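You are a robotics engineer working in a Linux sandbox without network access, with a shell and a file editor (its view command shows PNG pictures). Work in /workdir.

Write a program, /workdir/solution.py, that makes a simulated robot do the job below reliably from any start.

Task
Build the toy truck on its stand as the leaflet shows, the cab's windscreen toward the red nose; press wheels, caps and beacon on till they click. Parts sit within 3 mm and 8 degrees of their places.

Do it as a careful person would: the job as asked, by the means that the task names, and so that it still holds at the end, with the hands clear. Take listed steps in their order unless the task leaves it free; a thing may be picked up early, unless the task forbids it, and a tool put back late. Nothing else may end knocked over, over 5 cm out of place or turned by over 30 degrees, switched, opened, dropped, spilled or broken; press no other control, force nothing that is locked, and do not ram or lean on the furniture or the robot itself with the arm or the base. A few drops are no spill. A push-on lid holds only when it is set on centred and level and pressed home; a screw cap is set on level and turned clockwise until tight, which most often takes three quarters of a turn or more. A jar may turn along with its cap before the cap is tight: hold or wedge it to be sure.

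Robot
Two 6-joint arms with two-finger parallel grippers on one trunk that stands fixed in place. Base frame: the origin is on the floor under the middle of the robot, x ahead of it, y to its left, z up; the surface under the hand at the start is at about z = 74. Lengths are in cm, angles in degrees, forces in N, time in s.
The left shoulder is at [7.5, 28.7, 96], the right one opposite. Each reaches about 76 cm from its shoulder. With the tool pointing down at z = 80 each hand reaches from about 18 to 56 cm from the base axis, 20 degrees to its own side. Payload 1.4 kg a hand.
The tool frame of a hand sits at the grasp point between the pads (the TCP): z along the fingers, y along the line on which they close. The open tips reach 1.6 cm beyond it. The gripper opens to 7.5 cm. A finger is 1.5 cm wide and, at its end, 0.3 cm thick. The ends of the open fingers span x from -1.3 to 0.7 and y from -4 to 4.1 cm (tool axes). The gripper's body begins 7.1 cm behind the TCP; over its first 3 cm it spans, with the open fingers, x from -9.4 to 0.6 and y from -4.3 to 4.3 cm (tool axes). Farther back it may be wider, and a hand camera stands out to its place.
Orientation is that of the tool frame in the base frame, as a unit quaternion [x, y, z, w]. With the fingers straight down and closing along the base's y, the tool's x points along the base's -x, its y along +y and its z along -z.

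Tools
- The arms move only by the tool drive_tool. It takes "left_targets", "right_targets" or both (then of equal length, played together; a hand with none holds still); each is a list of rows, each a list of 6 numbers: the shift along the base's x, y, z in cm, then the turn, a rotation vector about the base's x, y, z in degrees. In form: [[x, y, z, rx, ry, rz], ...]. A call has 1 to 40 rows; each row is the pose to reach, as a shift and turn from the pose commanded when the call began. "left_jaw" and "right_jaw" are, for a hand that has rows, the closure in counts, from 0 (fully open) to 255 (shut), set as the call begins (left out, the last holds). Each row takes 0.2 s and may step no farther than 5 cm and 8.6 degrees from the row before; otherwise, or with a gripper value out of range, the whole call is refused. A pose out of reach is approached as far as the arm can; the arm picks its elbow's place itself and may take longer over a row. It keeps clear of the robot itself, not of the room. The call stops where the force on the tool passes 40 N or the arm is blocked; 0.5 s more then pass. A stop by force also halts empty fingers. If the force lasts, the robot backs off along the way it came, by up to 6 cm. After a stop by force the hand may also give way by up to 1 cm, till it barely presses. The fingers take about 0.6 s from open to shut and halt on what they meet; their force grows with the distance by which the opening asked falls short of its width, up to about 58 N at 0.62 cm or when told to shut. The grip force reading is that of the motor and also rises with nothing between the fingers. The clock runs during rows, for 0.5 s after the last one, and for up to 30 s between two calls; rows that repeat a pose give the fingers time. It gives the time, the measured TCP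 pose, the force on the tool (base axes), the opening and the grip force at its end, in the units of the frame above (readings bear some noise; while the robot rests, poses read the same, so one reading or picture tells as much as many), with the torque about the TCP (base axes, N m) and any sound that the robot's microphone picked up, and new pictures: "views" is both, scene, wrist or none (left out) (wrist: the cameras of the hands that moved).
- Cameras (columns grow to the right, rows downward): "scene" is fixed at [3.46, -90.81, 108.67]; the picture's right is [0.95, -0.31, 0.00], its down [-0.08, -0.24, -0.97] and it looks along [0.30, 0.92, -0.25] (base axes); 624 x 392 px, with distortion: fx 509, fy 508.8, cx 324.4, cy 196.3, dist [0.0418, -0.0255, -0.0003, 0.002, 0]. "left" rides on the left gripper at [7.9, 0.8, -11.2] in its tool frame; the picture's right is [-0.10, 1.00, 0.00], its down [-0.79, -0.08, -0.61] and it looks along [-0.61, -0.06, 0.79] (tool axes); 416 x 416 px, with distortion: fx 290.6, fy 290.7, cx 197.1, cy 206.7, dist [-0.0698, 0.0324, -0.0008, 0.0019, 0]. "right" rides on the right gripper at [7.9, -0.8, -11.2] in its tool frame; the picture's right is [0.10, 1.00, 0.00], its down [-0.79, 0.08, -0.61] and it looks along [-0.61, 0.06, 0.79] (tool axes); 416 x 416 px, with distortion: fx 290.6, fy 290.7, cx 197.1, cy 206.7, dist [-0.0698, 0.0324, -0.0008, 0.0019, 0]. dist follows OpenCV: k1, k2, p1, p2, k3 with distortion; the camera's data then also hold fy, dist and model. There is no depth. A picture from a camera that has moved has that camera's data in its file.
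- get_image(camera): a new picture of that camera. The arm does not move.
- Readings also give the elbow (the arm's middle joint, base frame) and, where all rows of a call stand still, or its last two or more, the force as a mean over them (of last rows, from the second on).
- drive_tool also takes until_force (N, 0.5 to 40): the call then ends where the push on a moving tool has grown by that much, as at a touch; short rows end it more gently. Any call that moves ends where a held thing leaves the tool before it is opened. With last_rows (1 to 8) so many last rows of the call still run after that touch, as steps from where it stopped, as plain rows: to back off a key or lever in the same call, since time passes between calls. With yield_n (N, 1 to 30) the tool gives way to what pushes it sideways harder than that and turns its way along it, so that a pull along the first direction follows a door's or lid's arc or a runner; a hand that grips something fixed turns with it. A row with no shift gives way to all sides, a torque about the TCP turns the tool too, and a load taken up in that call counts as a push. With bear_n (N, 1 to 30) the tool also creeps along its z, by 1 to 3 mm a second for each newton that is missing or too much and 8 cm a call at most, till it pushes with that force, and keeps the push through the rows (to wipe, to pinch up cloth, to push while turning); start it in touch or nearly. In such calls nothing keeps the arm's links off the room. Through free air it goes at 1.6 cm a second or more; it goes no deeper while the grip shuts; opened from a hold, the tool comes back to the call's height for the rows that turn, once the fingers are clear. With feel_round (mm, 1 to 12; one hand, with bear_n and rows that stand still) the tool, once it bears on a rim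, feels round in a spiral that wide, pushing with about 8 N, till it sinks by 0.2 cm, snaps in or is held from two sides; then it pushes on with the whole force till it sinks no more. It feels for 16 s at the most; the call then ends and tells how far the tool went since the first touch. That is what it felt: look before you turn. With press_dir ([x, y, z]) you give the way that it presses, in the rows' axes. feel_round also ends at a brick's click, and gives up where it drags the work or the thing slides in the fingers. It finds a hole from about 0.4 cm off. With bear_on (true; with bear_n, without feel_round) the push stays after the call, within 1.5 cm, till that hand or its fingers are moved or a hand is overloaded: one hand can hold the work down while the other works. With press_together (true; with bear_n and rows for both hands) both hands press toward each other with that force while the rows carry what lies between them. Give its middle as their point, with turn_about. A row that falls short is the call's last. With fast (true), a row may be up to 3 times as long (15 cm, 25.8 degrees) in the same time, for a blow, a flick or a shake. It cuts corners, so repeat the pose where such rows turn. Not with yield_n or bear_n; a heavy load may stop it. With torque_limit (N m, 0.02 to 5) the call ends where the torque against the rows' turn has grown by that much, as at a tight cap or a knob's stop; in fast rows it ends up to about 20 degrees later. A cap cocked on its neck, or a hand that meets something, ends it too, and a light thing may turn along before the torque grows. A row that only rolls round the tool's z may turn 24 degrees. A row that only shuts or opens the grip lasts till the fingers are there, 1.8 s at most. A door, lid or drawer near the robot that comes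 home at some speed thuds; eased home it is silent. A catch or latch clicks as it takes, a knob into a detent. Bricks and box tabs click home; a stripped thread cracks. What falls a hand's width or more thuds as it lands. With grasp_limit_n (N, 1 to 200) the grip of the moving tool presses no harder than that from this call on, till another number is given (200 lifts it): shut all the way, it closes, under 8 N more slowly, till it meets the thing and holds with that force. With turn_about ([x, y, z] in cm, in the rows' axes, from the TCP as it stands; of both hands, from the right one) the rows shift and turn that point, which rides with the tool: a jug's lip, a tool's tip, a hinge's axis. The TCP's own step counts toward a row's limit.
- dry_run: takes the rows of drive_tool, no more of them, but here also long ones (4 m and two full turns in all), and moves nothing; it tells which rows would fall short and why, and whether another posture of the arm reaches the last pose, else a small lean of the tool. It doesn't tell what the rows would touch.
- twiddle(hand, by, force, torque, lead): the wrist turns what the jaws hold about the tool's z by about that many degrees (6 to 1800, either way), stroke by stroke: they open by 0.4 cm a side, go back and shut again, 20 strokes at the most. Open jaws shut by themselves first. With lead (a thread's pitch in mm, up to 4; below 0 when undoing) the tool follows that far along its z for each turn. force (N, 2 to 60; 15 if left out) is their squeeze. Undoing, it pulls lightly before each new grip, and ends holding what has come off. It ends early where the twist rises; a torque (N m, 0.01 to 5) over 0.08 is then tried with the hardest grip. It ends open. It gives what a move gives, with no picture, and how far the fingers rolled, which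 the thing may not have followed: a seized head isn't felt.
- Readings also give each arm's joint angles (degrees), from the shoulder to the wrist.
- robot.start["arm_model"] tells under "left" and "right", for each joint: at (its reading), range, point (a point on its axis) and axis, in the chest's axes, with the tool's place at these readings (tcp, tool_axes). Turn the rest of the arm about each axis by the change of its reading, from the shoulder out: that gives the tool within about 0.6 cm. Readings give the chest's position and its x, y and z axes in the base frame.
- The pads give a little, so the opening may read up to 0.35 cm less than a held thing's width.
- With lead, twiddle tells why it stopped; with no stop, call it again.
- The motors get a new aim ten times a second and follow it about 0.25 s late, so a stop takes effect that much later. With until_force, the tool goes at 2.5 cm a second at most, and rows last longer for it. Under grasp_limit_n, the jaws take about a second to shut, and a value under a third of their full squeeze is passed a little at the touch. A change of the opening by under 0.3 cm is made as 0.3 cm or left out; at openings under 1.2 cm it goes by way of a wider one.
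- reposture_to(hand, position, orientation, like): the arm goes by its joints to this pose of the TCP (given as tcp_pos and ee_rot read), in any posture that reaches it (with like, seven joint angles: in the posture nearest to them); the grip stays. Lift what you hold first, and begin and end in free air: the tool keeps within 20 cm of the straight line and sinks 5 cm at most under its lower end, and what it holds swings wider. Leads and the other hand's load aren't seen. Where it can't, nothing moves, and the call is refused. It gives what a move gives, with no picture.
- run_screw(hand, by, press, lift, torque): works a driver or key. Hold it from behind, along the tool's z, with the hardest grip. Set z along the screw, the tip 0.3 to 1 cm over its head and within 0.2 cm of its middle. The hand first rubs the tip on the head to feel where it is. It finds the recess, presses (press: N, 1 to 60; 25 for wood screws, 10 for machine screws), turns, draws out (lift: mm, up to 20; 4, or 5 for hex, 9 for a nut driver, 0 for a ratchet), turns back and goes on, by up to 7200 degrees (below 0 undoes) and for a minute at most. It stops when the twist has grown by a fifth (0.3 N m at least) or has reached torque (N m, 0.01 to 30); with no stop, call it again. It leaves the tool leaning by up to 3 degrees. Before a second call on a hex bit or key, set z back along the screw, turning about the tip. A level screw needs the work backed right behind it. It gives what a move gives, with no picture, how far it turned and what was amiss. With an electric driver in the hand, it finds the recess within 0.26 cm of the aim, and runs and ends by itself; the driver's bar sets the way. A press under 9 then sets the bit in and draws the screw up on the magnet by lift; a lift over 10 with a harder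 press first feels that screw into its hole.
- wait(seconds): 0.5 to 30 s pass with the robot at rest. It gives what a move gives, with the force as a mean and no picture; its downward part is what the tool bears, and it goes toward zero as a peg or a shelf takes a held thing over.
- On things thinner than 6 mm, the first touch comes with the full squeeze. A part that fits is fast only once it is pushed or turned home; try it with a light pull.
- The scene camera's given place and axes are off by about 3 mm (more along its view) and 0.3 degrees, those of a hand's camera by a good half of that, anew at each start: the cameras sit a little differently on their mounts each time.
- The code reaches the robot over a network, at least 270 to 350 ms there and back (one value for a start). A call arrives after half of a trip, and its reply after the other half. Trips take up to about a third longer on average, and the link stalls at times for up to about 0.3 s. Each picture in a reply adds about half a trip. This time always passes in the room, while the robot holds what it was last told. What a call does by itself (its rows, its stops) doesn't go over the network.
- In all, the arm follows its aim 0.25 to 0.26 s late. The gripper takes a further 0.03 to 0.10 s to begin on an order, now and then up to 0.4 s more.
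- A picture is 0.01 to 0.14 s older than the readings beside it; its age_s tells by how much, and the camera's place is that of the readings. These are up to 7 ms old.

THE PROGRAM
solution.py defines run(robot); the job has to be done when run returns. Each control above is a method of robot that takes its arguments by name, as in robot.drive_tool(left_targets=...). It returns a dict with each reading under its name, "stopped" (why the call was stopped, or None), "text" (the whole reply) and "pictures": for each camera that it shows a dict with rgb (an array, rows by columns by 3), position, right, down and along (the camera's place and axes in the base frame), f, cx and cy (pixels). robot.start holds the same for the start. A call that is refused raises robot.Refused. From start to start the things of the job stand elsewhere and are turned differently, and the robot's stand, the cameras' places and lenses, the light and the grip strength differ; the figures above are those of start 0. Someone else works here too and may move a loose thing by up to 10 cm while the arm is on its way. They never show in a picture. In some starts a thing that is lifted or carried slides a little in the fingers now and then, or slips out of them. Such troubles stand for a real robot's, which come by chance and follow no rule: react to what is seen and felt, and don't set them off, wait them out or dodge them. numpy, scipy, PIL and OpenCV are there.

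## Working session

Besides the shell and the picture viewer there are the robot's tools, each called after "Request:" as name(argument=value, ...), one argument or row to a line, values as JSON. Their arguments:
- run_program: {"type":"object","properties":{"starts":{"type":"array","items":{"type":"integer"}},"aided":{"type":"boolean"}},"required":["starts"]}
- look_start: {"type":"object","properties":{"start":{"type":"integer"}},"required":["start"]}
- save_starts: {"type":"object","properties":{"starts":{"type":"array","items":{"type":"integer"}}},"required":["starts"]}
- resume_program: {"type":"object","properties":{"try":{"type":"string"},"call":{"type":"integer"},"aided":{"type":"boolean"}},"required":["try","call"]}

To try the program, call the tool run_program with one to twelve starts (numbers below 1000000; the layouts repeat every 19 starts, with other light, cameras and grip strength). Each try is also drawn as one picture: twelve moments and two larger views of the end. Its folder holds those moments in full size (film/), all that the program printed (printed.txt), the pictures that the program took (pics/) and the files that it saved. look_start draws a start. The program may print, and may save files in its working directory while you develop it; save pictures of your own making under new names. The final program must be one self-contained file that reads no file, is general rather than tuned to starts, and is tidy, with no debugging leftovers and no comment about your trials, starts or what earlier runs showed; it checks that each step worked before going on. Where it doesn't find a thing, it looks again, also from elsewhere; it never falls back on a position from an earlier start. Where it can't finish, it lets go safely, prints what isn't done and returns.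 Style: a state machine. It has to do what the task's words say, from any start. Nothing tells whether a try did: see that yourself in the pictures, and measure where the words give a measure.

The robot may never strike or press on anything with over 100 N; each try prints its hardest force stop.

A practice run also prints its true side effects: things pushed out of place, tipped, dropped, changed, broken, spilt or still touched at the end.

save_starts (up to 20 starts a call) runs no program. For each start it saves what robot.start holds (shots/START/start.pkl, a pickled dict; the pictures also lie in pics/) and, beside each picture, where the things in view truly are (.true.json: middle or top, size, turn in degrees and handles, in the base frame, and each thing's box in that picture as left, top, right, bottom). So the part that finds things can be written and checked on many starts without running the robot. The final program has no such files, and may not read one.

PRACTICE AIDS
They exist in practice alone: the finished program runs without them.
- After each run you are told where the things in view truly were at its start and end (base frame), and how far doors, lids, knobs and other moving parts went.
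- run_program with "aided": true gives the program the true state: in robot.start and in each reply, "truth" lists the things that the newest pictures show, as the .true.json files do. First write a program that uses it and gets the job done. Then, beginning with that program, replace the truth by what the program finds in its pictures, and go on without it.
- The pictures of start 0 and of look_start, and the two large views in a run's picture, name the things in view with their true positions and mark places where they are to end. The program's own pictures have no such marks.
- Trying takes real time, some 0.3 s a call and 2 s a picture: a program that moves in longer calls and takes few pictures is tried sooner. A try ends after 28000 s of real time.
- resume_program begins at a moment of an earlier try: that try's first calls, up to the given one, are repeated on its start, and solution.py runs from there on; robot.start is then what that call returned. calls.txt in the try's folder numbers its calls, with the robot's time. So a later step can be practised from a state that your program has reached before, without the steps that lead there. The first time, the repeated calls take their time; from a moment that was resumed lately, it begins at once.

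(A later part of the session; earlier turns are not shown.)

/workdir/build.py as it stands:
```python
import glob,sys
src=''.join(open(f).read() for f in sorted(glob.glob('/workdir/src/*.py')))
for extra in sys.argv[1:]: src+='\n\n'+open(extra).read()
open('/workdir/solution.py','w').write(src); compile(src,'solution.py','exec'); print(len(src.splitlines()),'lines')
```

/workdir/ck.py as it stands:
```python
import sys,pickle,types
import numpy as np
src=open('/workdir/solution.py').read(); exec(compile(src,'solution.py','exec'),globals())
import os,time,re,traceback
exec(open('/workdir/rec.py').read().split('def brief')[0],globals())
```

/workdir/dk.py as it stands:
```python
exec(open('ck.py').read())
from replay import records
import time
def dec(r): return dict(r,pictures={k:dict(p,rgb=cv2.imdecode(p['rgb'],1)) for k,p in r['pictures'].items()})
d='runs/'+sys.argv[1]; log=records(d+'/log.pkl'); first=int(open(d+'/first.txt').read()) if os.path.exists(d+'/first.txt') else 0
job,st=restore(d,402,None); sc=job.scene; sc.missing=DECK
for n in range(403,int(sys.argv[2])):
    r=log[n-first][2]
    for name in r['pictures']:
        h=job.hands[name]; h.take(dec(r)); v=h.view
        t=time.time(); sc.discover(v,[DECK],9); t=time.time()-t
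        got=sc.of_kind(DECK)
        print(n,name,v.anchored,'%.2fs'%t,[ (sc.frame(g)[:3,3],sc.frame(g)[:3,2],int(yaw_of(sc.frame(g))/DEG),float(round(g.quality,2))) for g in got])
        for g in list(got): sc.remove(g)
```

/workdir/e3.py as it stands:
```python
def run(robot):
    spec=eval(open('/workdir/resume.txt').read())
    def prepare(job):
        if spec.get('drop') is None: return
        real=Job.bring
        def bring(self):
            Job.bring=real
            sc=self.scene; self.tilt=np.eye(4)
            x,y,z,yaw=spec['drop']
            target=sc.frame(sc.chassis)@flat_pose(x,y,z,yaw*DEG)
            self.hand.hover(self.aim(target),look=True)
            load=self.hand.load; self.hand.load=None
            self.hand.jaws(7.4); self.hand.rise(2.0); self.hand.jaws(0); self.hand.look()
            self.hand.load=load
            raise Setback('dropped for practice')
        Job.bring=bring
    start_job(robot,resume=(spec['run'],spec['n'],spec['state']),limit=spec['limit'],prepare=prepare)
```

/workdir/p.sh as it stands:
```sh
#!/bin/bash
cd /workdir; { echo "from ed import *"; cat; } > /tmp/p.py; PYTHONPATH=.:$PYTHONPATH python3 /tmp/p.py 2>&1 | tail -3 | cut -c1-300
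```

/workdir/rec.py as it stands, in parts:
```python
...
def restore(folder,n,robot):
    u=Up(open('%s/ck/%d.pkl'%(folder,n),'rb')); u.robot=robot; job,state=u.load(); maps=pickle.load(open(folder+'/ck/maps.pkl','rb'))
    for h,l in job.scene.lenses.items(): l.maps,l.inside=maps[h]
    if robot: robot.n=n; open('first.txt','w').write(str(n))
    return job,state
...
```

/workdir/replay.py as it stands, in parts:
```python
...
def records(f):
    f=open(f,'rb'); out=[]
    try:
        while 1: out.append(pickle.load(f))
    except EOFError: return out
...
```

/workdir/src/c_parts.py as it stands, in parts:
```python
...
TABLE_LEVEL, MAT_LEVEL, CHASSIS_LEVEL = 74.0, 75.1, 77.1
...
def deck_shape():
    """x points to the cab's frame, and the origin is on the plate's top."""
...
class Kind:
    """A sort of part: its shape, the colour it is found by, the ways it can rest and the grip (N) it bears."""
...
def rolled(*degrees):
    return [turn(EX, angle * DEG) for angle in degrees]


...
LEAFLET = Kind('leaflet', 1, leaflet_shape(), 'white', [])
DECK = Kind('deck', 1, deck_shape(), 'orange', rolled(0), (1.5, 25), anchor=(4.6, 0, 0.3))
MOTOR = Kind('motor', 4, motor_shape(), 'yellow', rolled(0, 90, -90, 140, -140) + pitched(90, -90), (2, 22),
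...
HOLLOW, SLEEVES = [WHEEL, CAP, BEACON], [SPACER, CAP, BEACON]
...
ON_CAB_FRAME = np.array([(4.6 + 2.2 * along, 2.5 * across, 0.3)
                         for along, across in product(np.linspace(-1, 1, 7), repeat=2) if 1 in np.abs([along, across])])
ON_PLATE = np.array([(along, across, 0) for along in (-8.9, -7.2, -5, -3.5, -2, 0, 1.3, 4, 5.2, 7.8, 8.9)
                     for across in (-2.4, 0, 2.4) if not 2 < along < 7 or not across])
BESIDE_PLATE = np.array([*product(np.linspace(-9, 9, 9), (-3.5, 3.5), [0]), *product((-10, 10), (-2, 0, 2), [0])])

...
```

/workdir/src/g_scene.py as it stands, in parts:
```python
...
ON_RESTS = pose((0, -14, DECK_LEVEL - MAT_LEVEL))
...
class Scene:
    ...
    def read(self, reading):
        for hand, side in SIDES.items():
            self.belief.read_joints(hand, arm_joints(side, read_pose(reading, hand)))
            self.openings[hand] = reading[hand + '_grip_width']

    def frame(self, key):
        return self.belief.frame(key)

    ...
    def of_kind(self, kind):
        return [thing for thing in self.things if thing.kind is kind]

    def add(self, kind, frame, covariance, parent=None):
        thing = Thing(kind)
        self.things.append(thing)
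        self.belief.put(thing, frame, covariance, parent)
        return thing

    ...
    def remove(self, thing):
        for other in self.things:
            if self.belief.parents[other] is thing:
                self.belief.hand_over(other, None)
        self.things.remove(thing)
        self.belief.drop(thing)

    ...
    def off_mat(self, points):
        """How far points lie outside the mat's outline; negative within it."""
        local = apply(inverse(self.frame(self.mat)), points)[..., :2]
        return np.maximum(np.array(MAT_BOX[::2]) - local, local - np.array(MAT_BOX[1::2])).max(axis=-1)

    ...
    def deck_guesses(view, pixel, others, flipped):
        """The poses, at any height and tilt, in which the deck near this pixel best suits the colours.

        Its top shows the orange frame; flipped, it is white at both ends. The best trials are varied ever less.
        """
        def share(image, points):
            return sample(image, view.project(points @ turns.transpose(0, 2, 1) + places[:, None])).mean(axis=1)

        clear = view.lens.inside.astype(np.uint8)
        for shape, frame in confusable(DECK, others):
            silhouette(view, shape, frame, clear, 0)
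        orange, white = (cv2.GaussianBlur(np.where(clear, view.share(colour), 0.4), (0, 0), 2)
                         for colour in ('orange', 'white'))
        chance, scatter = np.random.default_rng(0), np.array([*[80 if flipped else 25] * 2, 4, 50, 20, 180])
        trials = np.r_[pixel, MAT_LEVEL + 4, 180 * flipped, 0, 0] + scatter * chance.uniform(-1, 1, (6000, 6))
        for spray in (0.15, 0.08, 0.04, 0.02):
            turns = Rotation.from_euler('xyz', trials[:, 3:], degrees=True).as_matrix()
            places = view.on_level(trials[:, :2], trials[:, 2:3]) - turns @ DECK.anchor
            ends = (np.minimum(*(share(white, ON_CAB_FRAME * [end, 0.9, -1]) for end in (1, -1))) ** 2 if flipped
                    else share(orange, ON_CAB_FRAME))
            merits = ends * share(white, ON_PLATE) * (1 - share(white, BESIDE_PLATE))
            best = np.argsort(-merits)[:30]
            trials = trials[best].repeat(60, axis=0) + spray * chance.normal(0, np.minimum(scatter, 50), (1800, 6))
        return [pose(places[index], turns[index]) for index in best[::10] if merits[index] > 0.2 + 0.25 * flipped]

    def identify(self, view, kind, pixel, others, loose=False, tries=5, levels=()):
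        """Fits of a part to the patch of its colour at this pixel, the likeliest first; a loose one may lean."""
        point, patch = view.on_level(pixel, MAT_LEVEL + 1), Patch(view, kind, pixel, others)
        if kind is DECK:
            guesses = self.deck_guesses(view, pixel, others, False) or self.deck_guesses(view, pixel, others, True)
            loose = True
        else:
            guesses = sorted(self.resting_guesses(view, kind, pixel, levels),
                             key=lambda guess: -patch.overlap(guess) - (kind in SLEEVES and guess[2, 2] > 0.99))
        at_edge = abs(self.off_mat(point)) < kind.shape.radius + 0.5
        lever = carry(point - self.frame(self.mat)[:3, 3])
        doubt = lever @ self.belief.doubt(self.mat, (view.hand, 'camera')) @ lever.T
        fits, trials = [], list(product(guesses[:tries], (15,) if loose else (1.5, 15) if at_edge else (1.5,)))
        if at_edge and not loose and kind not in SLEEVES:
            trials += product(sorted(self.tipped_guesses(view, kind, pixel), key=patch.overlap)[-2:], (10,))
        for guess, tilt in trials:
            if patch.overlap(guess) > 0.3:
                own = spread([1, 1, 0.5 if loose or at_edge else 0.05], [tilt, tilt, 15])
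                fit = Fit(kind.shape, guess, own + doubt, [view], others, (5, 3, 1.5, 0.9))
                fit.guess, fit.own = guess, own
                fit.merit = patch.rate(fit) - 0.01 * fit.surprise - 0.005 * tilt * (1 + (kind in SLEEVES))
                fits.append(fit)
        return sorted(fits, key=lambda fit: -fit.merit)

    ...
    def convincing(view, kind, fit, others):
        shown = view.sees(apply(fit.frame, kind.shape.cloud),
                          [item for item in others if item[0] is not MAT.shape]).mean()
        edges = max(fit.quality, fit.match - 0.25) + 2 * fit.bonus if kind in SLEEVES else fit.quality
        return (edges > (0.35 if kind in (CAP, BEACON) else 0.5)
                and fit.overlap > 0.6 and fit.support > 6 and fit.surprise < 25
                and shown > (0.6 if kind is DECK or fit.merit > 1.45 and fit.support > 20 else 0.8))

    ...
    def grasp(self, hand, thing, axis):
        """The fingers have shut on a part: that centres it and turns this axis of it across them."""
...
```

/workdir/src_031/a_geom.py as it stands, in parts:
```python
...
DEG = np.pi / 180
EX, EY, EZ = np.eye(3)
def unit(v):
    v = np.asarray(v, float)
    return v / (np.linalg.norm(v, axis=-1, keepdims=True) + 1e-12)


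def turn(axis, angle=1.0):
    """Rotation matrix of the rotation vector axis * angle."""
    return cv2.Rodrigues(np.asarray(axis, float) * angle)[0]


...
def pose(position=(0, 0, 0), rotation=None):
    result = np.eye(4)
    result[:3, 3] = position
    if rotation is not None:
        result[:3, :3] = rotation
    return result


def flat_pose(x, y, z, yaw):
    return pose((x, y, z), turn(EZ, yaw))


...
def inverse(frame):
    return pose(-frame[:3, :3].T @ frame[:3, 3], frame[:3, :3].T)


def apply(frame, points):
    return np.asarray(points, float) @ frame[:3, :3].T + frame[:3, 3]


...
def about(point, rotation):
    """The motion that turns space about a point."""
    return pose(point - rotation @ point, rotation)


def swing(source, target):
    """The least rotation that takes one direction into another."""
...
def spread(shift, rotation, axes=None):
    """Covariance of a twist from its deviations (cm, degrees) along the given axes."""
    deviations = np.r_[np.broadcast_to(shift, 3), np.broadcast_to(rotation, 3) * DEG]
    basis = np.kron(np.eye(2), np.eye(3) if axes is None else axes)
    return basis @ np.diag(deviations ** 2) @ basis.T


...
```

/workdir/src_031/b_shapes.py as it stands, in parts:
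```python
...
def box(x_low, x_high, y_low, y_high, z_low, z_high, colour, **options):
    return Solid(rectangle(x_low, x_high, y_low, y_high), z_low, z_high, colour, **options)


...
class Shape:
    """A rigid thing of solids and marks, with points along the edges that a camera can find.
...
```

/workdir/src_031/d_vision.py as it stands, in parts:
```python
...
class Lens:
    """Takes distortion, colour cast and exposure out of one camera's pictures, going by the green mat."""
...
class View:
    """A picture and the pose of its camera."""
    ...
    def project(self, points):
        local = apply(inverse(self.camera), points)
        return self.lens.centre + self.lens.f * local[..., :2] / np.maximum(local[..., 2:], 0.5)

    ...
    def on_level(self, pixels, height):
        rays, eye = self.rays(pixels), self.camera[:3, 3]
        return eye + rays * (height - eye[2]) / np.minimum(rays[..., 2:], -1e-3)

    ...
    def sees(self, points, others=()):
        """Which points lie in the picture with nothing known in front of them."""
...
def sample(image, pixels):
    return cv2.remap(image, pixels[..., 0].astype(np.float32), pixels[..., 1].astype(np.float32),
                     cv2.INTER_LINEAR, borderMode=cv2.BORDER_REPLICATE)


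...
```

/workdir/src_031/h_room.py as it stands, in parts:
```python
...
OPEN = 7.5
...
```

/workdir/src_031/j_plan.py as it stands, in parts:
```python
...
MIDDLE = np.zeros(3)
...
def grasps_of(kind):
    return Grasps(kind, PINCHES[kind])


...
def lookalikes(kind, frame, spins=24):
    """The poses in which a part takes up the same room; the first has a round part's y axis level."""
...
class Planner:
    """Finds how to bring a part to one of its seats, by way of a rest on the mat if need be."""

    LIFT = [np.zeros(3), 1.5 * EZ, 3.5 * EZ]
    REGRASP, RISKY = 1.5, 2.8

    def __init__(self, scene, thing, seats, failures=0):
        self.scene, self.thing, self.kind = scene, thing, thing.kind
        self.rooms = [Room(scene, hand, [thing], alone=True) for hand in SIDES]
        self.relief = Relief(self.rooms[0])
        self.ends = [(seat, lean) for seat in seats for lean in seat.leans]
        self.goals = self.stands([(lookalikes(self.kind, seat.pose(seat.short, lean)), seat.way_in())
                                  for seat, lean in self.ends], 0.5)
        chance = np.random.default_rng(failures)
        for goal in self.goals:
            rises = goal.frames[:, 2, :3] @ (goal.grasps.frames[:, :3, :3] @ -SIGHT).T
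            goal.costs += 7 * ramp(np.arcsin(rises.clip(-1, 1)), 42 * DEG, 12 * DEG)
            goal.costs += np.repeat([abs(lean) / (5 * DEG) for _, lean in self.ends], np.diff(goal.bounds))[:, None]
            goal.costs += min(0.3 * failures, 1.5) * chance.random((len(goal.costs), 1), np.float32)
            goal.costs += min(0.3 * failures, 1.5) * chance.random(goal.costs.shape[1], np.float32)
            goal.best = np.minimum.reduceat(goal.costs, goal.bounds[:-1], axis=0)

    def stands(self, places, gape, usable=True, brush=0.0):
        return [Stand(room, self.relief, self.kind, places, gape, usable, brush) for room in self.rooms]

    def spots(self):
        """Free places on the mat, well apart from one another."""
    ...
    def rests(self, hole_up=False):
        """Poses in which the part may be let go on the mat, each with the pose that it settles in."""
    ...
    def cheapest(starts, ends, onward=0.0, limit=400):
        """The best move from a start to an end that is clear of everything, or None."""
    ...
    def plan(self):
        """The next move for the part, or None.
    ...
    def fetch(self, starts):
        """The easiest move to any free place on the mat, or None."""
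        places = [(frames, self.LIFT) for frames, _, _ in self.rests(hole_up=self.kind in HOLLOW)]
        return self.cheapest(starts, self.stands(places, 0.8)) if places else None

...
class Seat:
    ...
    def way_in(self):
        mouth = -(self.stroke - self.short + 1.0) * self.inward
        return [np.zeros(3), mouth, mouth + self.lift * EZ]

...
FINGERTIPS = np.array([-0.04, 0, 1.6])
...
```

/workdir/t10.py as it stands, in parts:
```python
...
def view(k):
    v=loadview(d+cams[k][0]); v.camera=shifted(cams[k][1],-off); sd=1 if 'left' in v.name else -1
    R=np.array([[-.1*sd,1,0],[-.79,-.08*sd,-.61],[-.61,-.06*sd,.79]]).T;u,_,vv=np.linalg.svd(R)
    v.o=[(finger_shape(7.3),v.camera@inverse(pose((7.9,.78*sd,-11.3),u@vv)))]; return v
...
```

```bash
cd /workdir; ./p.sh <<'E'
sub('g_scene',"""        Its top shows the orange frame; flipped, it is white at both ends. The best trials are varied ever less.
""","""        Unless flipped, it shows its orange frame. Random trials are rated, and the best are varied ever less.
""")
sub('g_scene',"""            places = view.on_level(trials[:, :2], trials[:, 2:3]) - turns @ DECK.anchor
            ends = (np.minimum(*(share(white, ON_CAB_FRAME * [end, 0.9, -1]) for end in (1, -1))) ** 2 if flipped
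                    else share(orange, ON_CAB_FRAME))
            merits = ends * share(white, ON_PLATE) * (1 - share(white, BESIDE_PLATE))
""","""            places = view.on_level(trials[:, :2], trials[:, 2:3].clip(MAT_LEVEL + 0.5)) - turns @ DECK.anchor
            merits = share(white, ON_PLATE) * (1 - share(white, BESIDE_PLATE))
            merits *= 0.4 if flipped else share(orange, ON_CAB_FRAME)
""")
sub('g_scene',"if merits[index] > 0.2 + 0.25 * flipped]","if merits[index] > 0.2]")
sub('c_parts',"BESIDE_PLATE =","UNDER_FRAMES = np.array(list(product(np.linspace(-7.3, 7.3, 60), np.linspace(-2.2, 2.2, 15), [-0.4])))\nBESIDE_PLATE =")
sub('g_scene',"""        edges = max(fit.quality, fit.match - 0.25) + 2 * fit.bonus if kind in SLEEVES else fit.quality
""","""        if kind is DECK and fit.frame[2, 2] < 0:
            points = apply(fit.frame, UNDER_FRAMES)
            points = points[view.sees(points, others)]
            print('      blank',shown,len(points),sample(view.share('white'), view.project(points)[None]).mean() if len(points) else 0,fit.quality,fit.frame[:3,3])
            if shown < 0.7 or sample(view.share('white'), view.project(points)[None]).mean() < 0.96:
                return False
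        edges = max(fit.quality, fit.match - 0.25) + 2 * fit.bonus if kind in SLEEVES else fit.quality
""")
sub('g_scene',"own = spread([1, 1, 0.5 if loose or at_edge else 0.05], [tilt, tilt, 15])","own = spread([1, 1, 1.2 if kind is DECK else 0.5 if loose or at_edge else 0.05], [tilt, tilt, 15])")
E
python3 build.py;export OMP_NUM_THREADS=1 OPENBLAS_NUM_THREADS=1; python3 dk.py 035_start247 433 > /tmp/a.txt & python3 dk.py 033_start247 470 > /tmp/b.txt; wait;  grep -v "\[\]" /tmp/a.txt; echo; grep -v "\[\]" /tmp/b.txt
```

```text
3341 lines
      blank 0.692929292929293 670 1.0 0.9490829914104196 [32.577 -3.681 76.232]
      blank 0.37777777777777777 324 0.994613 0.9679515329208642 [32.6   -3.614 76.317]
      blank 0.6434343434343435 701 0.86470795 0.5456288851413187 [32.065 -7.162 76.139]
      blank 0.7414141414141414 411 0.30881566 0.2327492757310057 [ 32.549 -11.783  74.504]
      blank 0.807070707070707 567 1.0 0.8058800201797331 [32.78  -3.758 75.136]
407 right True 0.71s [(array([32.77 , -3.762, 75.161]), array([ 0.38 , -0.05 , -0.924]), -97, 0.81)]
      blank 0.9262626262626262 809 0.99603474 0.9462387544913508 [32.575 -3.674 76.269]
408 right True 0.78s [(array([32.577, -3.711, 76.304]), array([-0.235,  0.035, -0.971]), 81, 0.95)]
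      blank 0.8848484848484849 807 0.9996742 0.9206506112619797 [32.574 -3.68  76.264]
409 right True 0.62s [(array([32.58 , -3.667, 76.274]), array([-0.241,  0.034, -0.97 ]), 81, 0.92)]
      blank 0.7535353535353535 880 1.0 0.9267181022006964 [32.59  -3.648 76.142]
      blank 0.7535353535353535 897 0.8977538 0.3087396714173707 [17.493  6.325 75.645]
410 right True 1.03s [(array([32.589, -3.633, 76.114]), array([-0.225,  0.043, -0.973]), 81, 0.93)]
      blank 0.6424242424242425 613 0.5711099 0.37486367308431856 [31.815 -9.479 75.533]
      blank 0.8707070707070707 886 1.0 0.6545496207316974 [32.751 -2.734 75.745]
      blank 0.7555555555555555 898 0.9177104 0.2841437978474131 [17.559  6.451 75.704]
420 right True 0.83s [(array([32.757, -2.721, 75.743]), array([-0.214, -0.031, -0.976]), -98, 0.65)]
      blank 0.8545454545454545 900 0.98910487 0.1573116279620874 [29.178  6.685 79.501]
      blank 0.9707070707070707 900 0.99999183 0.5143670625675376 [20.713 26.269 77.251]
421 right True 0.61s [(array([20.862, 26.077, 77.293]), array([-0.908, -0.014, -0.418]), -89, 0.51)]
      blank 0.6555555555555556 759 1.0 0.7717756533978384 [31.733 -3.461 77.548]
      blank 0.5191919191919192 514 0.9990999 0.9077213513042615 [32.635 -3.558 75.853]
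      blank 0.6353535353535353 623 0.99889684 0.9355022810440152 [32.587 -3.646 76.305]
      blank 0.45252525252525255 410 1.0 0.9105689625365269 [32.59  -3.66  76.146]

      blank 0.9363636363636364 883 0.8149067 0.8436239209288794 [40.042 -3.237 80.523]
403 right True 1.50s [(array([40.017, -3.223, 80.924]), array([-0.091,  0.003,  0.996]), -91, 0.72)]
      blank 0.9212121212121213 884 0.8116648 0.8234729608327372 [40.049 -3.241 80.518]
      blank 0.9555555555555556 884 0.81139827 0.8240278622001285 [40.049 -3.243 80.516]
404 right True 1.35s [(array([40.019, -3.238, 80.857]), array([-0.106, -0.003,  0.994]), -91, 0.73)]
      blank 0.9414141414141414 885 0.81713617 0.8290260526537825 [40.031 -3.237 80.541]
      blank 0.9414141414141414 885 0.81721556 0.8285607193466701 [40.031 -3.237 80.541]
405 right True 1.41s [(array([39.992, -3.268, 80.913]), array([-0.11 , -0.005,  0.994]), -91, 0.72)]
      blank 0.897979797979798 872 0.7811761 0.8401452828214526 [40.058 -3.214 80.5  ]
406 right True 0.88s [(array([40.03 , -3.167, 80.863]), array([-0.109,  0.006,  0.994]), -91, 0.73)]
407 right True 1.12s [(array([40.002, -3.211, 80.975]), array([-0.108,  0.011,  0.994]), -91, 0.7)]
408 right True 1.16s [(array([40.017, -3.216, 80.969]), array([-0.104,  0.009,  0.994]), -91, 0.72)]
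      blank 1.0 900 0.8395935 0.0726776744185615 [40.404 -3.176 81.289]
409 right True 1.16s [(array([40.024, -3.262, 80.971]), array([-0.083, -0.001,  0.997]), -91, 0.65)]
      blank 0.706060606060606 882 0.918929 0.29075219327914037 [18.001  5.812 76.613]
410 right True 1.04s [(array([40.062, -3.17 , 80.84 ]), array([-0.113, -0.004,  0.994]), -91, 0.66)]
      blank 0.7323232323232324 824 0.91857177 0.3461627702205768 [18.513  5.604 77.521]
420 right True 1.15s [(array([40.071, -3.151, 80.805]), array([-0.118, -0.007,  0.993]), -91, 0.68)]
      blank 0.7878787878787878 705 0.83567846 0.7823675385538911 [40.132 -3.169 80.389]
430 left True 1.01s [(array([40.018, -3.225, 80.962]), array([-0.112,  0.   ,  0.994]), -91, 0.63)]
      blank 0.906060606060606 871 0.83646446 0.7951080518325838 [40.039 -3.251 80.568]
431 left True 1.10s [(array([40.004, -3.249, 80.953]), array([-0.105, -0.006,  0.994]), -91, 0.66)]
      blank 0.807070707070707 756 0.83200145 0.44862172268977807 [40.266 -3.094 79.458]
      blank 0.9292929292929293 871 0.8096912 0.743184963593628 [40.05  -3.228 80.607]
432 left True 1.17s [(array([40.051, -3.289, 80.856]), array([-0.119,  0.   ,  0.993]), -91, 0.62)]
      blank 0.9090909090909091 889 0.82264006 0.7842849701737368 [40.088 -3.209 80.54 ]
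433 left True 1.30s [(array([40.059, -3.258, 80.899]), array([-0.104, -0.004,  0.995]), -91, 0.67)]
      blank 0.9 895 0.7660885 0.7004054746325732 [40.242 -3.312 80.404]
      blank 0.4676767676767677 168 0.91051936 0.4305784070338814 [41.556  2.183 74.937]
      blank 0.20909090909090908 102 0.9534983 0.8277530607473399 [41.377 -1.57  75.412]
436 left True 0.83s [(array([40.016, -3.287, 80.951]), array([-0.117,  0.001,  0.993]), -91, 0.64)]
      blank 0.5323232323232323 665 1.0 0.4475356174947723 [17.407 -8.553 75.963]
438 left True 1.02s [(array([40.064, -3.285, 80.902]), array([-0.122,  0.006,  0.993]), -91, 0.71)]
      blank 0.8464646464646465 889 0.79810035 0.27655846977207466 [17.864  6.092 75.058]
      blank 0.6565656565656566 736 0.6555626 0.057602548741437394 [18.37  21.44  82.455]
      blank 0.6050505050505051 472 0.85785073 0.5507302577213786 [21.327 -7.544 83.167]
      blank 0.705050505050505 678 0.84965557 0.3257609186337286 [40.709 -5.785 78.954]
      blank 0.5727272727272728 483 0.8439252 0.2472160092412561 [41.104 -4.048 77.978]
449 right True 1.32s [(array([40.045, -3.226, 80.914]), array([-0.115,  0.005,  0.993]), -91, 0.6)]
      blank 0.7414141414141414 766 0.79480493 0.2309635145686196 [ 19.773 -23.726  80.988]
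      blank 0.9323232323232323 881 0.82125986 0.8454557013076881 [40.083 -3.245 80.521]
458 right True 1.41s [(array([40.056, -3.237, 80.906]), array([-0.093,  0.002,  0.996]), -91, 0.72)]
      blank 0.9222222222222223 884 0.81683713 0.8336955497168236 [40.076 -3.248 80.523]
      blank 0.9555555555555556 884 0.81711435 0.8336376318092104 [40.076 -3.246 80.525]
459 right True 1.15s [(array([40.043, -3.249, 80.866]), array([-0.107, -0.003,  0.994]), -91, 0.73)]
      blank 0.9323232323232323 881 0.8275825 0.8379176813482239 [40.063 -3.251 80.542]
      blank 0.9353535353535354 881 0.8274303 0.8414544929213673 [40.064 -3.25  80.539]
460 right True 1.31s [(array([40.018, -3.27 , 80.935]), array([-0.105, -0.006,  0.994]), -91, 0.72)]
      blank 0.906060606060606 877 0.7890266 0.8313052496775206 [40.094 -3.221 80.486]
461 right True 1.04s [(array([40.056, -3.195, 80.891]), array([-0.106,  0.007,  0.994]), -91, 0.73)]
      blank 0.3565656565656566 418 0.759724 0.7406216692827763 [40.989 -2.045 79.487]
      blank 0.24242424242424243 261 0.8083234 0.6903441481303476 [43.355  1.449 77.164]
      blank 0.35353535353535354 415 0.7577586 0.7333719430584974 [41.022 -2.035 79.448]
466 right True 1.14s [(array([40.118, -3.13 , 80.844]), array([-0.112,  0.003,  0.994]), -91, 0.72)]
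```

```bash
cd /workdir; python3 - <<'E'
s=open('/workdir/src/g_scene.py').read()
a=s.index("        if kind is DECK and fit.frame[2, 2] < 0:"); b=s.index("        edges = max(fit.quality, fit.match - 0.25)")
s=s[:a]+'''        if kind is DECK and fit.frame[2, 2] < 0:
            points = apply(fit.frame, UNDERSIDE)
            white = sample(view.share('white'), view.project(points)[None])[0]
            return fit.quality > 0.75 and shown > 0.7 and white[view.sees(points, others)].mean() > 0.96
'''+s[b:]
open('/workdir/src/g_scene.py','w').write(s)
E
./p.sh <<'E'
sub('c_parts',"UNDER_FRAMES =","UNDERSIDE =")
sub('j_plan',"""    DECK: [(EY, 5.6, np.array([along, 0, -0.2]), (2, 0, 0.2), [MIDDLE], 0.15 * abs(along)) for along in (0, -4, 4)],
""","""    DECK: [(EY, 5.6, np.array([along, 0, -0.2]), (1.5, 0, 0.2), [MIDDLE], 0.15 * abs(along))
           for along in (0, -4, 4, -7.5, 7.5)],
""")
sub('j_plan',"""        here = [(lookalikes(self.kind, self.scene.frame(self.thing)), self.LIFT)]
""","""        here = [(lookalikes(self.kind, self.scene.frame(self.thing)), self.LIFT)]
        if self.kind is DECK and self.scene.frame(self.thing)[2, 2] < 0:
            return self.topple(here)
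""")
sub('j_plan',"""    def by_rests(self""",'''    def topple(self, here):
        """The best move that stands the deck on one end, so far over that it tips on its right side, or None."""
        mat, places, costs = self.scene.frame(self.scene.mat), [], []
        for spot, yaw, slope, end in product(self.spots(), np.arange(0, 360, 30), (45, 55, 65, 73), (9.3, -9.3)):
            flat = flat_pose(*spot[:2], MAT_LEVEL + 0.6, yaw * DEG)
            foot = apply(flat, (end, 0, -0.4))
            if self.scene.off_mat(foot) < -1.5:
                places.append(([about(foot, turn(flat[:3, 1], np.sign(end) * slope * DEG)) @ flat], self.LIFT))
                costs.append(slope / 15)
        near_ends = np.abs(grasps_of(DECK).frames[:, 0, 3]) > 6
        starts = self.stands(here, 1.2, near_ends)
        return self.cheapest(starts, self.stands(places, OPEN, near_ends), costs) if places else None

    def by_rests(self''')
sub('j_plan',"        mat, places, costs = self.scene.frame(self.scene.mat), [], []\n","        places, costs = [], []\n")
E
python3 build.py; cat > dk2.py <<'E'
exec(open('ck.py').read())
from replay import records
import time
job,st=restore('runs/035_start247',402,None); sc=job.scene; seats=job.seats
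def show(name,F):
    for g in sc.of_kind(DECK): sc.remove(g)
    th=sc.add(DECK,F,spread(0.05,0.5)); th.sure=True
    t=time.time(); m=Planner(sc,th,seats,0).plan(); t=time.time()-t
    if not m: print(name,'NONE',t); return
    print(name,'%.1fs'%t,m.hand,'cost %.1f'%m.cost,'seat' if m.seat else 'rest','grip at',m.grasp[:3,3],'z',(m.source@m.grasp)[:3,2],'->',(m.target@m.grasp)[:3,2],'deck',m.target[:3,3],'x',m.target[:3,0],'z',m.target[:3,2],'tipz %.2f'%apply(m.source@m.grasp,FINGERTIPS)[2])
M=sc.frame(sc.mat)
F=pose([32.58,-3.68,76.27],swing(-EZ,unit([-0.235,0.035,-0.971]))@turn(EZ,81*DEG)@turn(EX,np.pi))
show('real',F)
show('rests',M@ON_RESTS)
show('flat near',M@pose((0,-8.8,0.4)))
show('flat left',M@pose((-20,-5,0.4)))
show('flat left yaw',M@flat_pose(-20,-5,0.4,1.0))
show('flat left 180',M@flat_pose(-20,-5,0.4,np.pi))
show('flip near',M@pose((0,-8.8,0.5),turn(EX,np.pi)))
show('flip rests',M@pose((0,-14,1.2),turn(EX,np.pi)))
show('lean wheels 45',M@pose((0,-7.6,2.4),turn(EX,45*DEG)))
show('lean wheels 65',M@pose((0,-6.9,2.75),turn(EX,65*DEG)))
show('lean rest',M@pose((0,-10.5,0.9),turn(EX,-12*DEG)))
show('on posts',M@pose((1,0.5,5.9),turn(EZ,0.1)))
E
export OMP_NUM_THREADS=1 OPENBLAS_NUM_THREADS=1; python3 dk2.py
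```

```text
3355 lines
real NONE 0.8614790439605713
rests 0.1s right cost 0.1 seat grip at [0.137 0.    0.75 ] z [ 0. -0. -1.] -> [ 0.004 -0.001 -1.   ] deck [43.298 -3.914 79.941] x [-0.013 -1.     0.001] z [-0.004  0.001  1.   ] tipz 75.65
flat near NONE 0.26741981506347656
flat left 0.5s left cost 3.5 seat grip at [-4.055  0.     1.3  ] z [ 0. -0. -1.] -> [ 0.004 -0.001 -1.   ] deck [43.298 -3.914 79.941] x [-0.013 -1.     0.001] z [-0.004  0.001  1.   ] tipz 75.20
flat left yaw 0.4s left cost 3.5 seat grip at [-4.055  0.     1.3  ] z [ 0. -0. -1.] -> [ 0.004 -0.001 -1.   ] deck [43.298 -3.914 79.941] x [-0.013 -1.     0.001] z [-0.004  0.001  1.   ] tipz 75.20
flat left 180 0.4s left cost 4.3 seat grip at [-4.055  0.     1.3  ] z [ 0. -0. -1.] -> [ 0.004 -0.001 -1.   ] deck [43.298 -3.914 79.941] x [-0.013 -1.     0.001] z [-0.004  0.001  1.   ] tipz 75.20
flip near NONE 0.4568302631378174
flip rests 0.5s left cost 7.1 rest grip at [-8.577  0.    -0.841] z [ 0.001 -0.819 -0.574] -> [-0.    -0.866 -0.5  ] deck [45.757 18.734 83.898] x [-0.    -0.423 -0.906] z [-0.    -0.906  0.423] tipz 76.26
lean wheels 45 NONE 3.105407238006592
lean wheels 65 NONE 0.16667890548706055
lean rest NONE 3.2828004360198975
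on posts 0.1s right cost 0.1 seat grip at [0.137 0.    0.75 ] z [ 0. -0. -1.] -> [ 0.004 -0.001 -1.   ] deck [43.298 -3.914 79.941] x [-0.013 -1.     0.001] z [-0.004  0.001  1.   ] tipz 80.15
```

```bash
cd /workdir; cat > st.py <<'E'
from replay import *
for run in ['033_start247','033_start228','033_start233','033_start240','033_start241','033_start236']:
    d='runs/'+run; log=records(d+'/log.pkl'); seen=records(d+'/seen.pkl'); out=[]
    for s in seen[::-1][:130]:
        n,h=s[0],s[1]
        if h not in log[n][2]['pictures']: continue
        M=[f for k,f,_ in s[6] if k=='mat'][0]
        p=dict(log[n][2]['pictures'][h]); p['rgb']=cv2.imdecode(p['rgb'],1); L=Lens(p); L.casts=list(s[3]); v=View(L,p,s[2])
        for sx in (1,-1):
            c=apply(M,(6*sx,-14,1)); 
            if unit(s[2][:3,3]-c)[2]<0.75 or np.linalg.norm(s[2][:3,3]-c)>30: continue
            m=(v.share('wood')>0.5).astype(np.uint8); k,lab,stats,mid=cv2.connectedComponentsWithStats(m)
            for i in range(1,k):
                if stats[i,4]<150: continue
                P=apply(inverse(M),v.on_level(np.argwhere(lab==i)[:,::-1],MAT_LEVEL+0.6))
                lo,hi=np.percentile(P,[1,99],axis=0)
                if abs(P[:,0].mean()-6*sx)<2.5 and abs(P[:,1].mean()+14)<1.5 and 3.3<hi[1]-lo[1]<6: out.append((sx,lo[0],hi[0],lo[1],hi[1]))
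    out=np.array(out)
    print(run,[(int((out[:,0]==sx).sum()),np.median(out[out[:,0]==sx],axis=0)[1:].round(2)) for sx in (1,-1) if len(out) and (out[:,0]==sx).any()])
E
export OMP_NUM_THREADS=1 OPENBLAS_NUM_THREADS=1; python3 st.py
```

```text
033_start247 [(29, array([  4.79,   6.14, -16.33, -11.67])), (29, array([ -6.18,  -4.91, -16.33, -11.66]))]
033_start228 [(19, array([  4.87,   6.12, -16.44, -11.54])), (15, array([ -6.16,  -4.86, -16.28, -11.53]))]
033_start233 [(15, array([  4.76,   6.21, -16.4 , -11.65])), (9, array([ -6.23,  -4.87, -16.1 , -11.5 ]))]
033_start240 [(4, array([  4.76,   6.18, -16.54, -11.52])), (6, array([ -6.23,  -4.82, -16.14, -11.62]))]
033_start241 [(11, array([  4.78,   6.15, -16.42, -11.47])), (8, array([ -6.12,  -4.87, -16.09, -11.47]))]
033_start236 [(25, array([  4.77,   6.16, -16.52, -11.51])), (3, array([ -6.32,  -4.67, -16.38, -11.72]))]
```

```bash
cd /workdir; ./p.sh <<'E'
sub('h_room',"DECK_RESTS = Shape([box(-7, 7, -2, 2, -1.4, -0.45, 'any')], step=0.5)","DECK_RESTS = Shape([box(along - 0.6, along + 0.6, -2.3, 2.3, -1.4, -0.42, 'any') for along in (-5.5, 5.5)], step=0.3)")
sub('j_plan',"""           for along in (0, -4, 4, -7.5, 7.5)],""","""           for along in np.arange(-7.5, 7.6, 1.25)],""")
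sub('j_plan',"""        if self.kind is DECK and self.scene.frame(self.thing)[2, 2] < 0:
            return self.topple(here)
""","""        if self.kind is DECK and self.scene.frame(self.thing)[2, 2] < 0:
            return self.topple(here) or self.fetch(self.stands(here, 0.6, brush=0.15))
""")
sub('j_plan',"self.rests(hole_up=self.kind in HOLLOW)","self.rests(upturned=self.kind in (*HOLLOW, DECK))")
sub('j_plan',"def rests(self, hole_up=False):","def rests(self, upturned=False):")
sub('j_plan',"        if hole_up:","        if upturned:")
E
python3 build.py; python3 - <<'E'
s=open('/workdir/dk2.py').read()
a=s.index("show('flat left',")
s=s[:a]+'''def lean(yedge,roll,flip=False,x=0,yaw=0):
    R=turn(EZ,yaw*DEG)@turn(EX,roll*DEG+np.pi*flip); F=pose((x,yedge,0),R)
    F[2,3]-=apply(F,DECK.shape.corners)[:,2].min(); return M@F
show('flat left',lean(-5,0,x=-20))
show('flat near',lean(-8.7,0))
show('flip near',lean(-8.7,0,True))
show('flip left',lean(-5,0,True,x=-20))
for y,r in ((-9.3,-11),(-10,-13),(-10.7,-15),(-11.3,-18)):
    show('lean rest %s'%y,lean(y,r)); show('lean rest %s yaw'%y,lean(y,r,yaw=6)); show('flip lean rest %s'%y,lean(y,r+2,True))
show('lean wheels 45',lean(-7.7,45))
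show('on posts',M@pose((1,0.5,5.9),turn(EZ,0.1)))
'''
open('/workdir/dk2.py','w').write(s)
E
export OMP_NUM_THREADS=1 OPENBLAS_NUM_THREADS=1; python3 dk2.py | cut -c1-230
```

```text
3355 lines
real 2.3s left cost 1.3 rest grip at [ 0.186  0.    -1.689] z [-0.248 -0.051 -0.967] -> [-0.015 -0.086 -0.996] deck [45.757 24.467 75.68 ] x [0.174 0.985 0.   ] z [ 0. -0. -1.] tipz 76.37
rests 0.1s right cost 0.1 seat grip at [0.137 0.    0.75 ] z [ 0. -0. -1.] -> [ 0.004 -0.001 -1.   ] deck [43.298 -3.914 79.941] x [-0.013 -1.     0.001] z [-0.004  0.001  1.   ] tipz 75.65
flat near 0.2s right cost 2.5 seat grip at [1.305 0.    1.3  ] z [ 0. -0. -1.] -> [ 0.004 -0.001 -1.   ] deck [43.298 -3.914 79.941] x [-0.013 -1.     0.001] z [-0.004  0.001  1.   ] tipz 75.20
flat left 0.3s left cost 3.4 seat grip at [-2.555  0.     1.3  ] z [ 0. -0. -1.] -> [ 0.004 -0.001 -1.   ] deck [43.298 -3.914 79.941] x [-0.013 -1.     0.001] z [-0.004  0.001  1.   ] tipz 75.20
flat near 0.1s right cost 2.5 seat grip at [1.305 0.    1.3  ] z [ 0. -0. -1.] -> [ 0.004 -0.001 -1.   ] deck [43.298 -3.914 79.941] x [-0.013 -1.     0.001] z [-0.004  0.001  1.   ] tipz 75.20
flip near 1.3s left cost 0.5 rest grip at [-0.186  0.    -1.689] z [ 0.    -0.087 -0.996] -> [ 0.087 -0.    -0.996] deck [45.757 24.467 75.68 ] x [1. 0. 0.] z [ 0. -0. -1.] tipz 75.70
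flip left 0.6s left cost 7.5 rest grip at [-6.48   0.    -1.224] z [ 0.001 -0.819 -0.574] -> [-0.    -0.866 -0.5  ] deck [45.757 18.734 83.898] x [-0.    -0.423 -0.906] z [-0.    -0.906  0.423] tipz 75.94
lean rest -9.3 1.7s right cost 3.8 seat grip at [1.305 0.    1.3  ] z [-0.191 -0.    -0.982] -> [ 0.004 -0.001 -1.   ] deck [43.298 -3.914 79.941] x [-0.013 -1.     0.001] z [-0.004  0.001  1.   ] tipz 75.73
lean rest -9.3 yaw 1.9s right cost 3.8 seat grip at [1.305 0.    1.3  ] z [-0.19  -0.02  -0.982] -> [ 0.004 -0.001 -1.   ] deck [43.298 -3.914 79.941] x [-0.013 -1.     0.001] z [-0.004  0.001  1.   ] tipz 75.73
flip lean rest -9.3 1.5s left cost 1.1 rest grip at [-0.186  0.    -1.689] z [-0.156 -0.087 -0.984] -> [ 0.087 -0.    -0.996] deck [45.757 24.467 75.68 ] x [1. 0. 0.] z [ 0. -0. -1.] tipz 76.10
lean rest -10 2.0s right cost 4.3 seat grip at [1.305 0.    1.3  ] z [-0.225 -0.    -0.974] -> [ 0.004 -0.001 -1.   ] deck [43.298 -3.914 79.941] x [-0.013 -1.     0.001] z [-0.004  0.001  1.   ] tipz 75.83
lean rest -10 yaw 2.5s right cost 4.5 seat grip at [2.555 0.    1.3  ] z [-0.224 -0.024 -0.974] -> [ 0.004 -0.001 -1.   ] deck [43.298 -3.914 79.941] x [-0.013 -1.     0.001] z [-0.004  0.001  1.   ] tipz 75.83
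flip lean rest -10 1.5s left cost 1.3 rest grip at [-0.186  0.    -1.689] z [-0.19  -0.087 -0.978] -> [ 0.087 -0.    -0.996] deck [45.757 24.467 75.68 ] x [1. 0. 0.] z [ 0. -0. -1.] tipz 76.18
lean rest -10.7 3.0s right cost 4.8 seat grip at [1.305 0.    1.3  ] z [-0.259 -0.    -0.966] -> [ 0.004 -0.001 -1.   ] deck [43.298 -3.914 79.941] x [-0.013 -1.     0.001] z [-0.004  0.001  1.   ] tipz 75.92
lean rest -10.7 yaw 2.7s right cost 4.9 seat grip at [2.555 0.    1.3  ] z [-0.257 -0.027 -0.966] -> [ 0.004 -0.001 -1.   ] deck [43.298 -3.914 79.941] x [-0.013 -1.     0.001] z [-0.004  0.001  1.   ] tipz 75.92
flip lean rest -10.7 0.9s left cost 9.5 rest grip at [-8.885  0.    -1.349] z [-0.143 -0.766 -0.626] -> [-0.    -0.839 -0.545] deck [45.757 17.503 84.311] x [-0.    -0.292 -0.956] z [-0.    -0.956  0.292] tipz 76.51
lean rest -11.3 2.9s right cost 5.6 seat grip at [2.555 0.    1.3  ] z [-0.309 -0.001 -0.951] -> [ 0.004 -0.001 -1.   ] deck [43.298 -3.914 79.941] x [-0.013 -1.     0.001] z [-0.004  0.001  1.   ] tipz 76.06
lean rest -11.3 yaw 2.7s right cost 5.6 seat grip at [2.555 0.    1.3  ] z [-0.307 -0.033 -0.951] -> [ 0.004 -0.001 -1.   ] deck [43.298 -3.914 79.941] x [-0.013 -1.     0.001] z [-0.004  0.001  1.   ] tipz 76.06
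flip lean rest -11.3 1.6s left cost 1.7 rest grip at [-0.186  0.    -1.689] z [-0.274 -0.088 -0.958] -> [ 0.087 -0.    -0.996] deck [45.757 24.467 75.68 ] x [1. 0. 0.] z [ 0. -0. -1.] tipz 76.39
lean wheels 45 NONE 5.7867255210876465
on posts 0.2s right cost 0.1 seat grip at [0.137 0.    0.75 ] z [ 0. -0. -1.] -> [ 0.004 -0.001 -1.   ] deck [43.298 -3.914 79.941] x [-0.013 -1.     0.001] z [-0.004  0.001  1.   ] tipz 80.15
```

```bash
cd /workdir; python3 build.py rec.py e3.py; echo "dict(run='033_start247',n=399,state='bring',limit=475,drop=(0,-7.0,6,0))" > resume.txt
```

```text
3490 lines
```

Request:
resume_program(
  try="033_start247",
  call=399,
  aided=true,
)

```text
start 247: the program ran to its end; ended at 1490 s after 56 calls; force stops 0; side effects: none; picture: runs/036_start247/film.png
truly, at the start (base frame, cm): drive motor middle [36.8, 27.0, 76.7], turned -163.0 degrees; drive motor middle [45.0, 12.2, 76.7], turned 100.0 degrees; drive motor middle [55.2, 33.3, 75.6], turned 73.0 degrees; drive motor middle [50.2, 14.5, 76.7], turned -85.0 degrees; spacer middle [23.7, -21.1, 76.2], turned 123.0 degrees; spacer middle [41.7, -39.2, 75.1], turned 164.0 degrees; spacer middle [42.7, -28.6, 76.2], turned -95.0 degrees; truck deck middle [29.0, -3.5, 76.6], turned -91.0 degrees; truck cab middle [48.2, -35.5, 77.3], turned 166.0 degrees; battery pack middle [31.9, -18.9, 75.9], turned 12.0 degrees; bottle cap wheel middle [26.7, 21.5, 75.9], turned -105.0 degrees; bottle cap wheel middle [24.2, 11.0, 75.9], turned 102.0 degrees; bottle cap wheel middle [36.5, 34.7, 74.8], turned -60.0 degrees; bottle cap wheel middle [35.8, 16.0, 75.9], turned -90.0 degrees; post cap middle [55.7, -9.7, 74.9], turned 34.0 degrees; post cap middle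 [49.8, -19.4, 75.8], turned 110.0 degrees
truly, at the end (base frame, cm): drive motor middle [46.4, 0.6, 78.2], turned -90.0 degrees; drive motor middle [46.3, -7.7, 78.2], turned 89.0 degrees; drive motor middle [39.8, 0.6, 78.2], turned -91.0 degrees; drive motor middle [39.7, -7.6, 78.2], turned 89.0 degrees; spacer middle [45.0, 4.8, 78.2], turned -157.0 degrees; spacer middle [41.0, -11.9, 78.2], turned -68.0 degrees; spacer middle [44.8, -12.0, 78.2], turned -98.0 degrees; truck deck middle [45.5, 24.8, 75.6], turned -1.0 degrees; truck cab middle [48.2, -35.5, 77.3], turned 166.0 degrees; battery pack middle [31.9, -18.9, 75.9], turned 12.0 degrees; bottle cap wheel middle [38.3, 2.7, 78.2], turned 89.0 degrees; bottle cap wheel middle [47.9, 2.7, 78.2], turned -90.0 degrees; bottle cap wheel middle [38.2, -9.6, 78.2], turned 89.0 degrees; bottle cap wheel middle [47.7, -9.8, 78.2], turned -91.0 degrees; post cap middle [55.7, -9.7, 74.9], turned 34.0 degrees; post cap middle [49.8, -19.4, 75.8], turned 110.0 degrees
Setback: the deck slipped out of the fingers.
Setback: no way to take the deck.
Setback: no way to take the deck.
Setback: no way to take the deck.
Setback: no way to take the deck.
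Setback: no way to take the deck.
Setback: no way to take the deck.
Setback: no way to take the deck.
Setback: no way to take the deck.
Setback: no way to take the deck.
Setback: no way to take the deck.
Setback: no way to take the deck.
Not done: 1 of 1, deck.
Not done: 4 of 4, cap.
Not done: 1 of 1, battery.
Not done: 1 of 1, cab.
Not done: 1 of 1, beacon.
calls 455 real 164 cpu 37
```

```bash
cd /workdir; cut -c1-230 runs/036_start247/notes.txt | sed -E 's/(cha|sta|mot|whe|spa|cap|bat):[^ ]+ ?//g' | head -70; ls runs/036_start247/ck | sort -n | tr '\n' ' '
```

```text
  #400 drive_tool stop=stopped in row 6 (right hand): the held thing left the tool; the commanded pose is now the measured one
  #400 r dec:3,19/3/1! 
recover @401 deck right
choose @402 deck right
look_over @402 deck right
  #403 r 
  #404 r dec:98,10
  #405 r dec:96,10
  #406 r dec:91,100
choose @406 deck right
study @406 deck right
  #407 r dec:81,90/103/0
plan @407 deck right
  move deck left w 5.6 cost 1.2 z [-0.19 -0.1  -0.98] [ 0.09 -0.   -1.  ] from [33.  -3.8 76.1] to [45.8 24.5 75.7] rest
pick @407 deck right
  #409 l dec:93,100/155/1 
  #410 l dec:93,100/160/1 
  I jaws #412 5.47 57.9 
  #413 l dec:89,100/109/3 
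  #414 l dec:92,99/115/1 
put_down @414 deck left
  #415 l dec:88,99/110/1
  #418 l dec:91,100/155/1
study @418 deck left
  #419 l dec:69,83/125/1 
plan @419 deck left
  SETBACK @419 plan: no way to take the deck
recover @419 deck left
choose @420 deck left
study @420 deck left
  #421 l dec:71,85/125/0 
  #422 l dec:91,99/138/2
plan @422 deck left
  SETBACK @422 plan: no way to take the deck
recover @422 deck left
choose @423 deck left
search @423 deck left
  #424 l 
  #425 l 
  #426 l 
choose @426 deck left
search @426 deck left
  #428 l 
choose @428 deck left
study @428 deck left
  #429 l dec:80,97/173/1
plan @429 deck left
  SETBACK @429 plan: no way to take the deck
recover @429 deck left
choose @430 deck left
study @430 deck left
  #431 l dec:82,97/176/1
  #432 l dec:91,100/165/0
plan @432 deck left
  SETBACK @432 plan: no way to take the deck
recover @432 deck left
choose @433 deck left
search @433 deck left
  #434 l 
choose @434 deck left
study @434 deck left
  #435 l dec:81,97/175/1
plan @435 deck left
  SETBACK @435 plan: no way to take the deck
recover @435 deck left
choose @436 deck left
study @436 deck left
  #437 l dec:82,97/177/1
  #438 l dec:91,100/164/0
plan @438 deck left
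maps.pkl 401.pkl 402.pkl 406.pkl 407.pkl 414.pkl 418.pkl 419.pkl 420.pkl 422.pkl 423.pkl 426.pkl 428.pkl 429.pkl 430.pkl 432.pkl 433.pkl 434.pkl 435.pkl 436.pkl 438.pkl 439.pkl 440.pkl 441.pkl 442.pkl 444.pkl 445.pkl 446.pkl 447.pkl 448.pkl 450.pkl 451.pkl 452.pkl 453.pkl 454.pkl 
```

```bash
cd /workdir; python3 - <<'E'
s=open('/workdir/src/j_plan.py').read()
a=s.index("    def topple(self"); b=s.index("    def by_rests(self")
s=s[:a]+s[b:]
open('/workdir/src/j_plan.py','w').write(s)
E
./p.sh <<'E'
sub('c_parts',"DECK = Kind('deck', 1, deck_shape(), 'orange', rolled(0),","DECK = Kind('deck', 1, deck_shape(), 'orange', rolled(0, 180),")
sub('j_plan',"""        if self.kind is DECK and self.scene.frame(self.thing)[2, 2] < 0:
            return self.topple(here) or self.fetch(self.stands(here, 0.6, brush=0.15))
""","")
sub('j_plan',"self.rests(upturned=self.kind in (*HOLLOW, DECK))","self.rests(hole_up=self.kind in HOLLOW)")
sub('j_plan',"def rests(self, upturned=False):","def rests(self, hole_up=False):")
sub('j_plan',"        if upturned:","        if hole_up:")
sub('j_plan',"""        self.ends = [(seat, lean) for seat in seats for lean in seat.leans]
        self.goals = self.stands([(lookalikes(self.kind, seat.pose(seat.short, lean)), seat.way_in())
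                                  for seat, lean in self.ends], 0.5)
""","""        if self.kind is DECK and scene.frame(thing)[2, 2] < 0:
            self.ends, places = zip(*self.tipping_places())
            self.goals = self.stands(places, 0.8, np.abs(grasps_of(DECK).frames[:, 0, 3]) > 6)
        else:
            self.ends = [(seat, lean) for seat in seats for lean in seat.leans]
            self.goals = self.stands([(lookalikes(self.kind, seat.pose(seat.short, lean)), seat.way_in())
                                      for seat, lean in self.ends], 0.5)
""")
sub('j_plan',"""    def rests(self, hole_up""",'''    def tipping_places(self):
        """Ends without a seat, and their places, in which the deck stands so aslant that it tips on its right side."""
        for spot, yaw, slope, end in product(self.spots(), range(0, 360, 30), (55, 65, 73), (9.3, -9.3)):
            flat = flat_pose(*spot[:2], MAT_LEVEL + 0.6, yaw * DEG)
            foot = apply(flat, (end, 0, -0.4))
            if self.scene.off_mat(foot) < -1.5:
                aslant = about(foot, turn(flat[:3, 1], np.sign(end) * slope * DEG)) @ flat
                yield (None, (slope - 55) * DEG), ([aslant], self.LIFT)

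    def rests(self, hole_up''')
sub('j_plan','''    """Finds how to bring a part to one of its seats, by way of a rest on the mat if need be."""
''','''    """Finds how to bring a part to one of its seats, by way of a rest on the mat if need be.

    A deck that lies upside down is brought instead, by one end, to where it can be tipped over.
    """
''')
E
python3 build.py; export OMP_NUM_THREADS=1 OPENBLAS_NUM_THREADS=1; sed -i "s/^show('flat left',lean(-5,0,x=-20))/show('flip x',flat_pose(45.8,24.5,75.6,0)@pose(rotation=turn(EX,np.pi)))/" dk2.py; /usr/bin/time -v python3 dk2.py 2>&1 | cut -c1-230 | grep -E "cost|NONE|Maximum res|Error|line"
```

```text
3356 lines
bash: line 570: /usr/bin/time: No such file or directory
```

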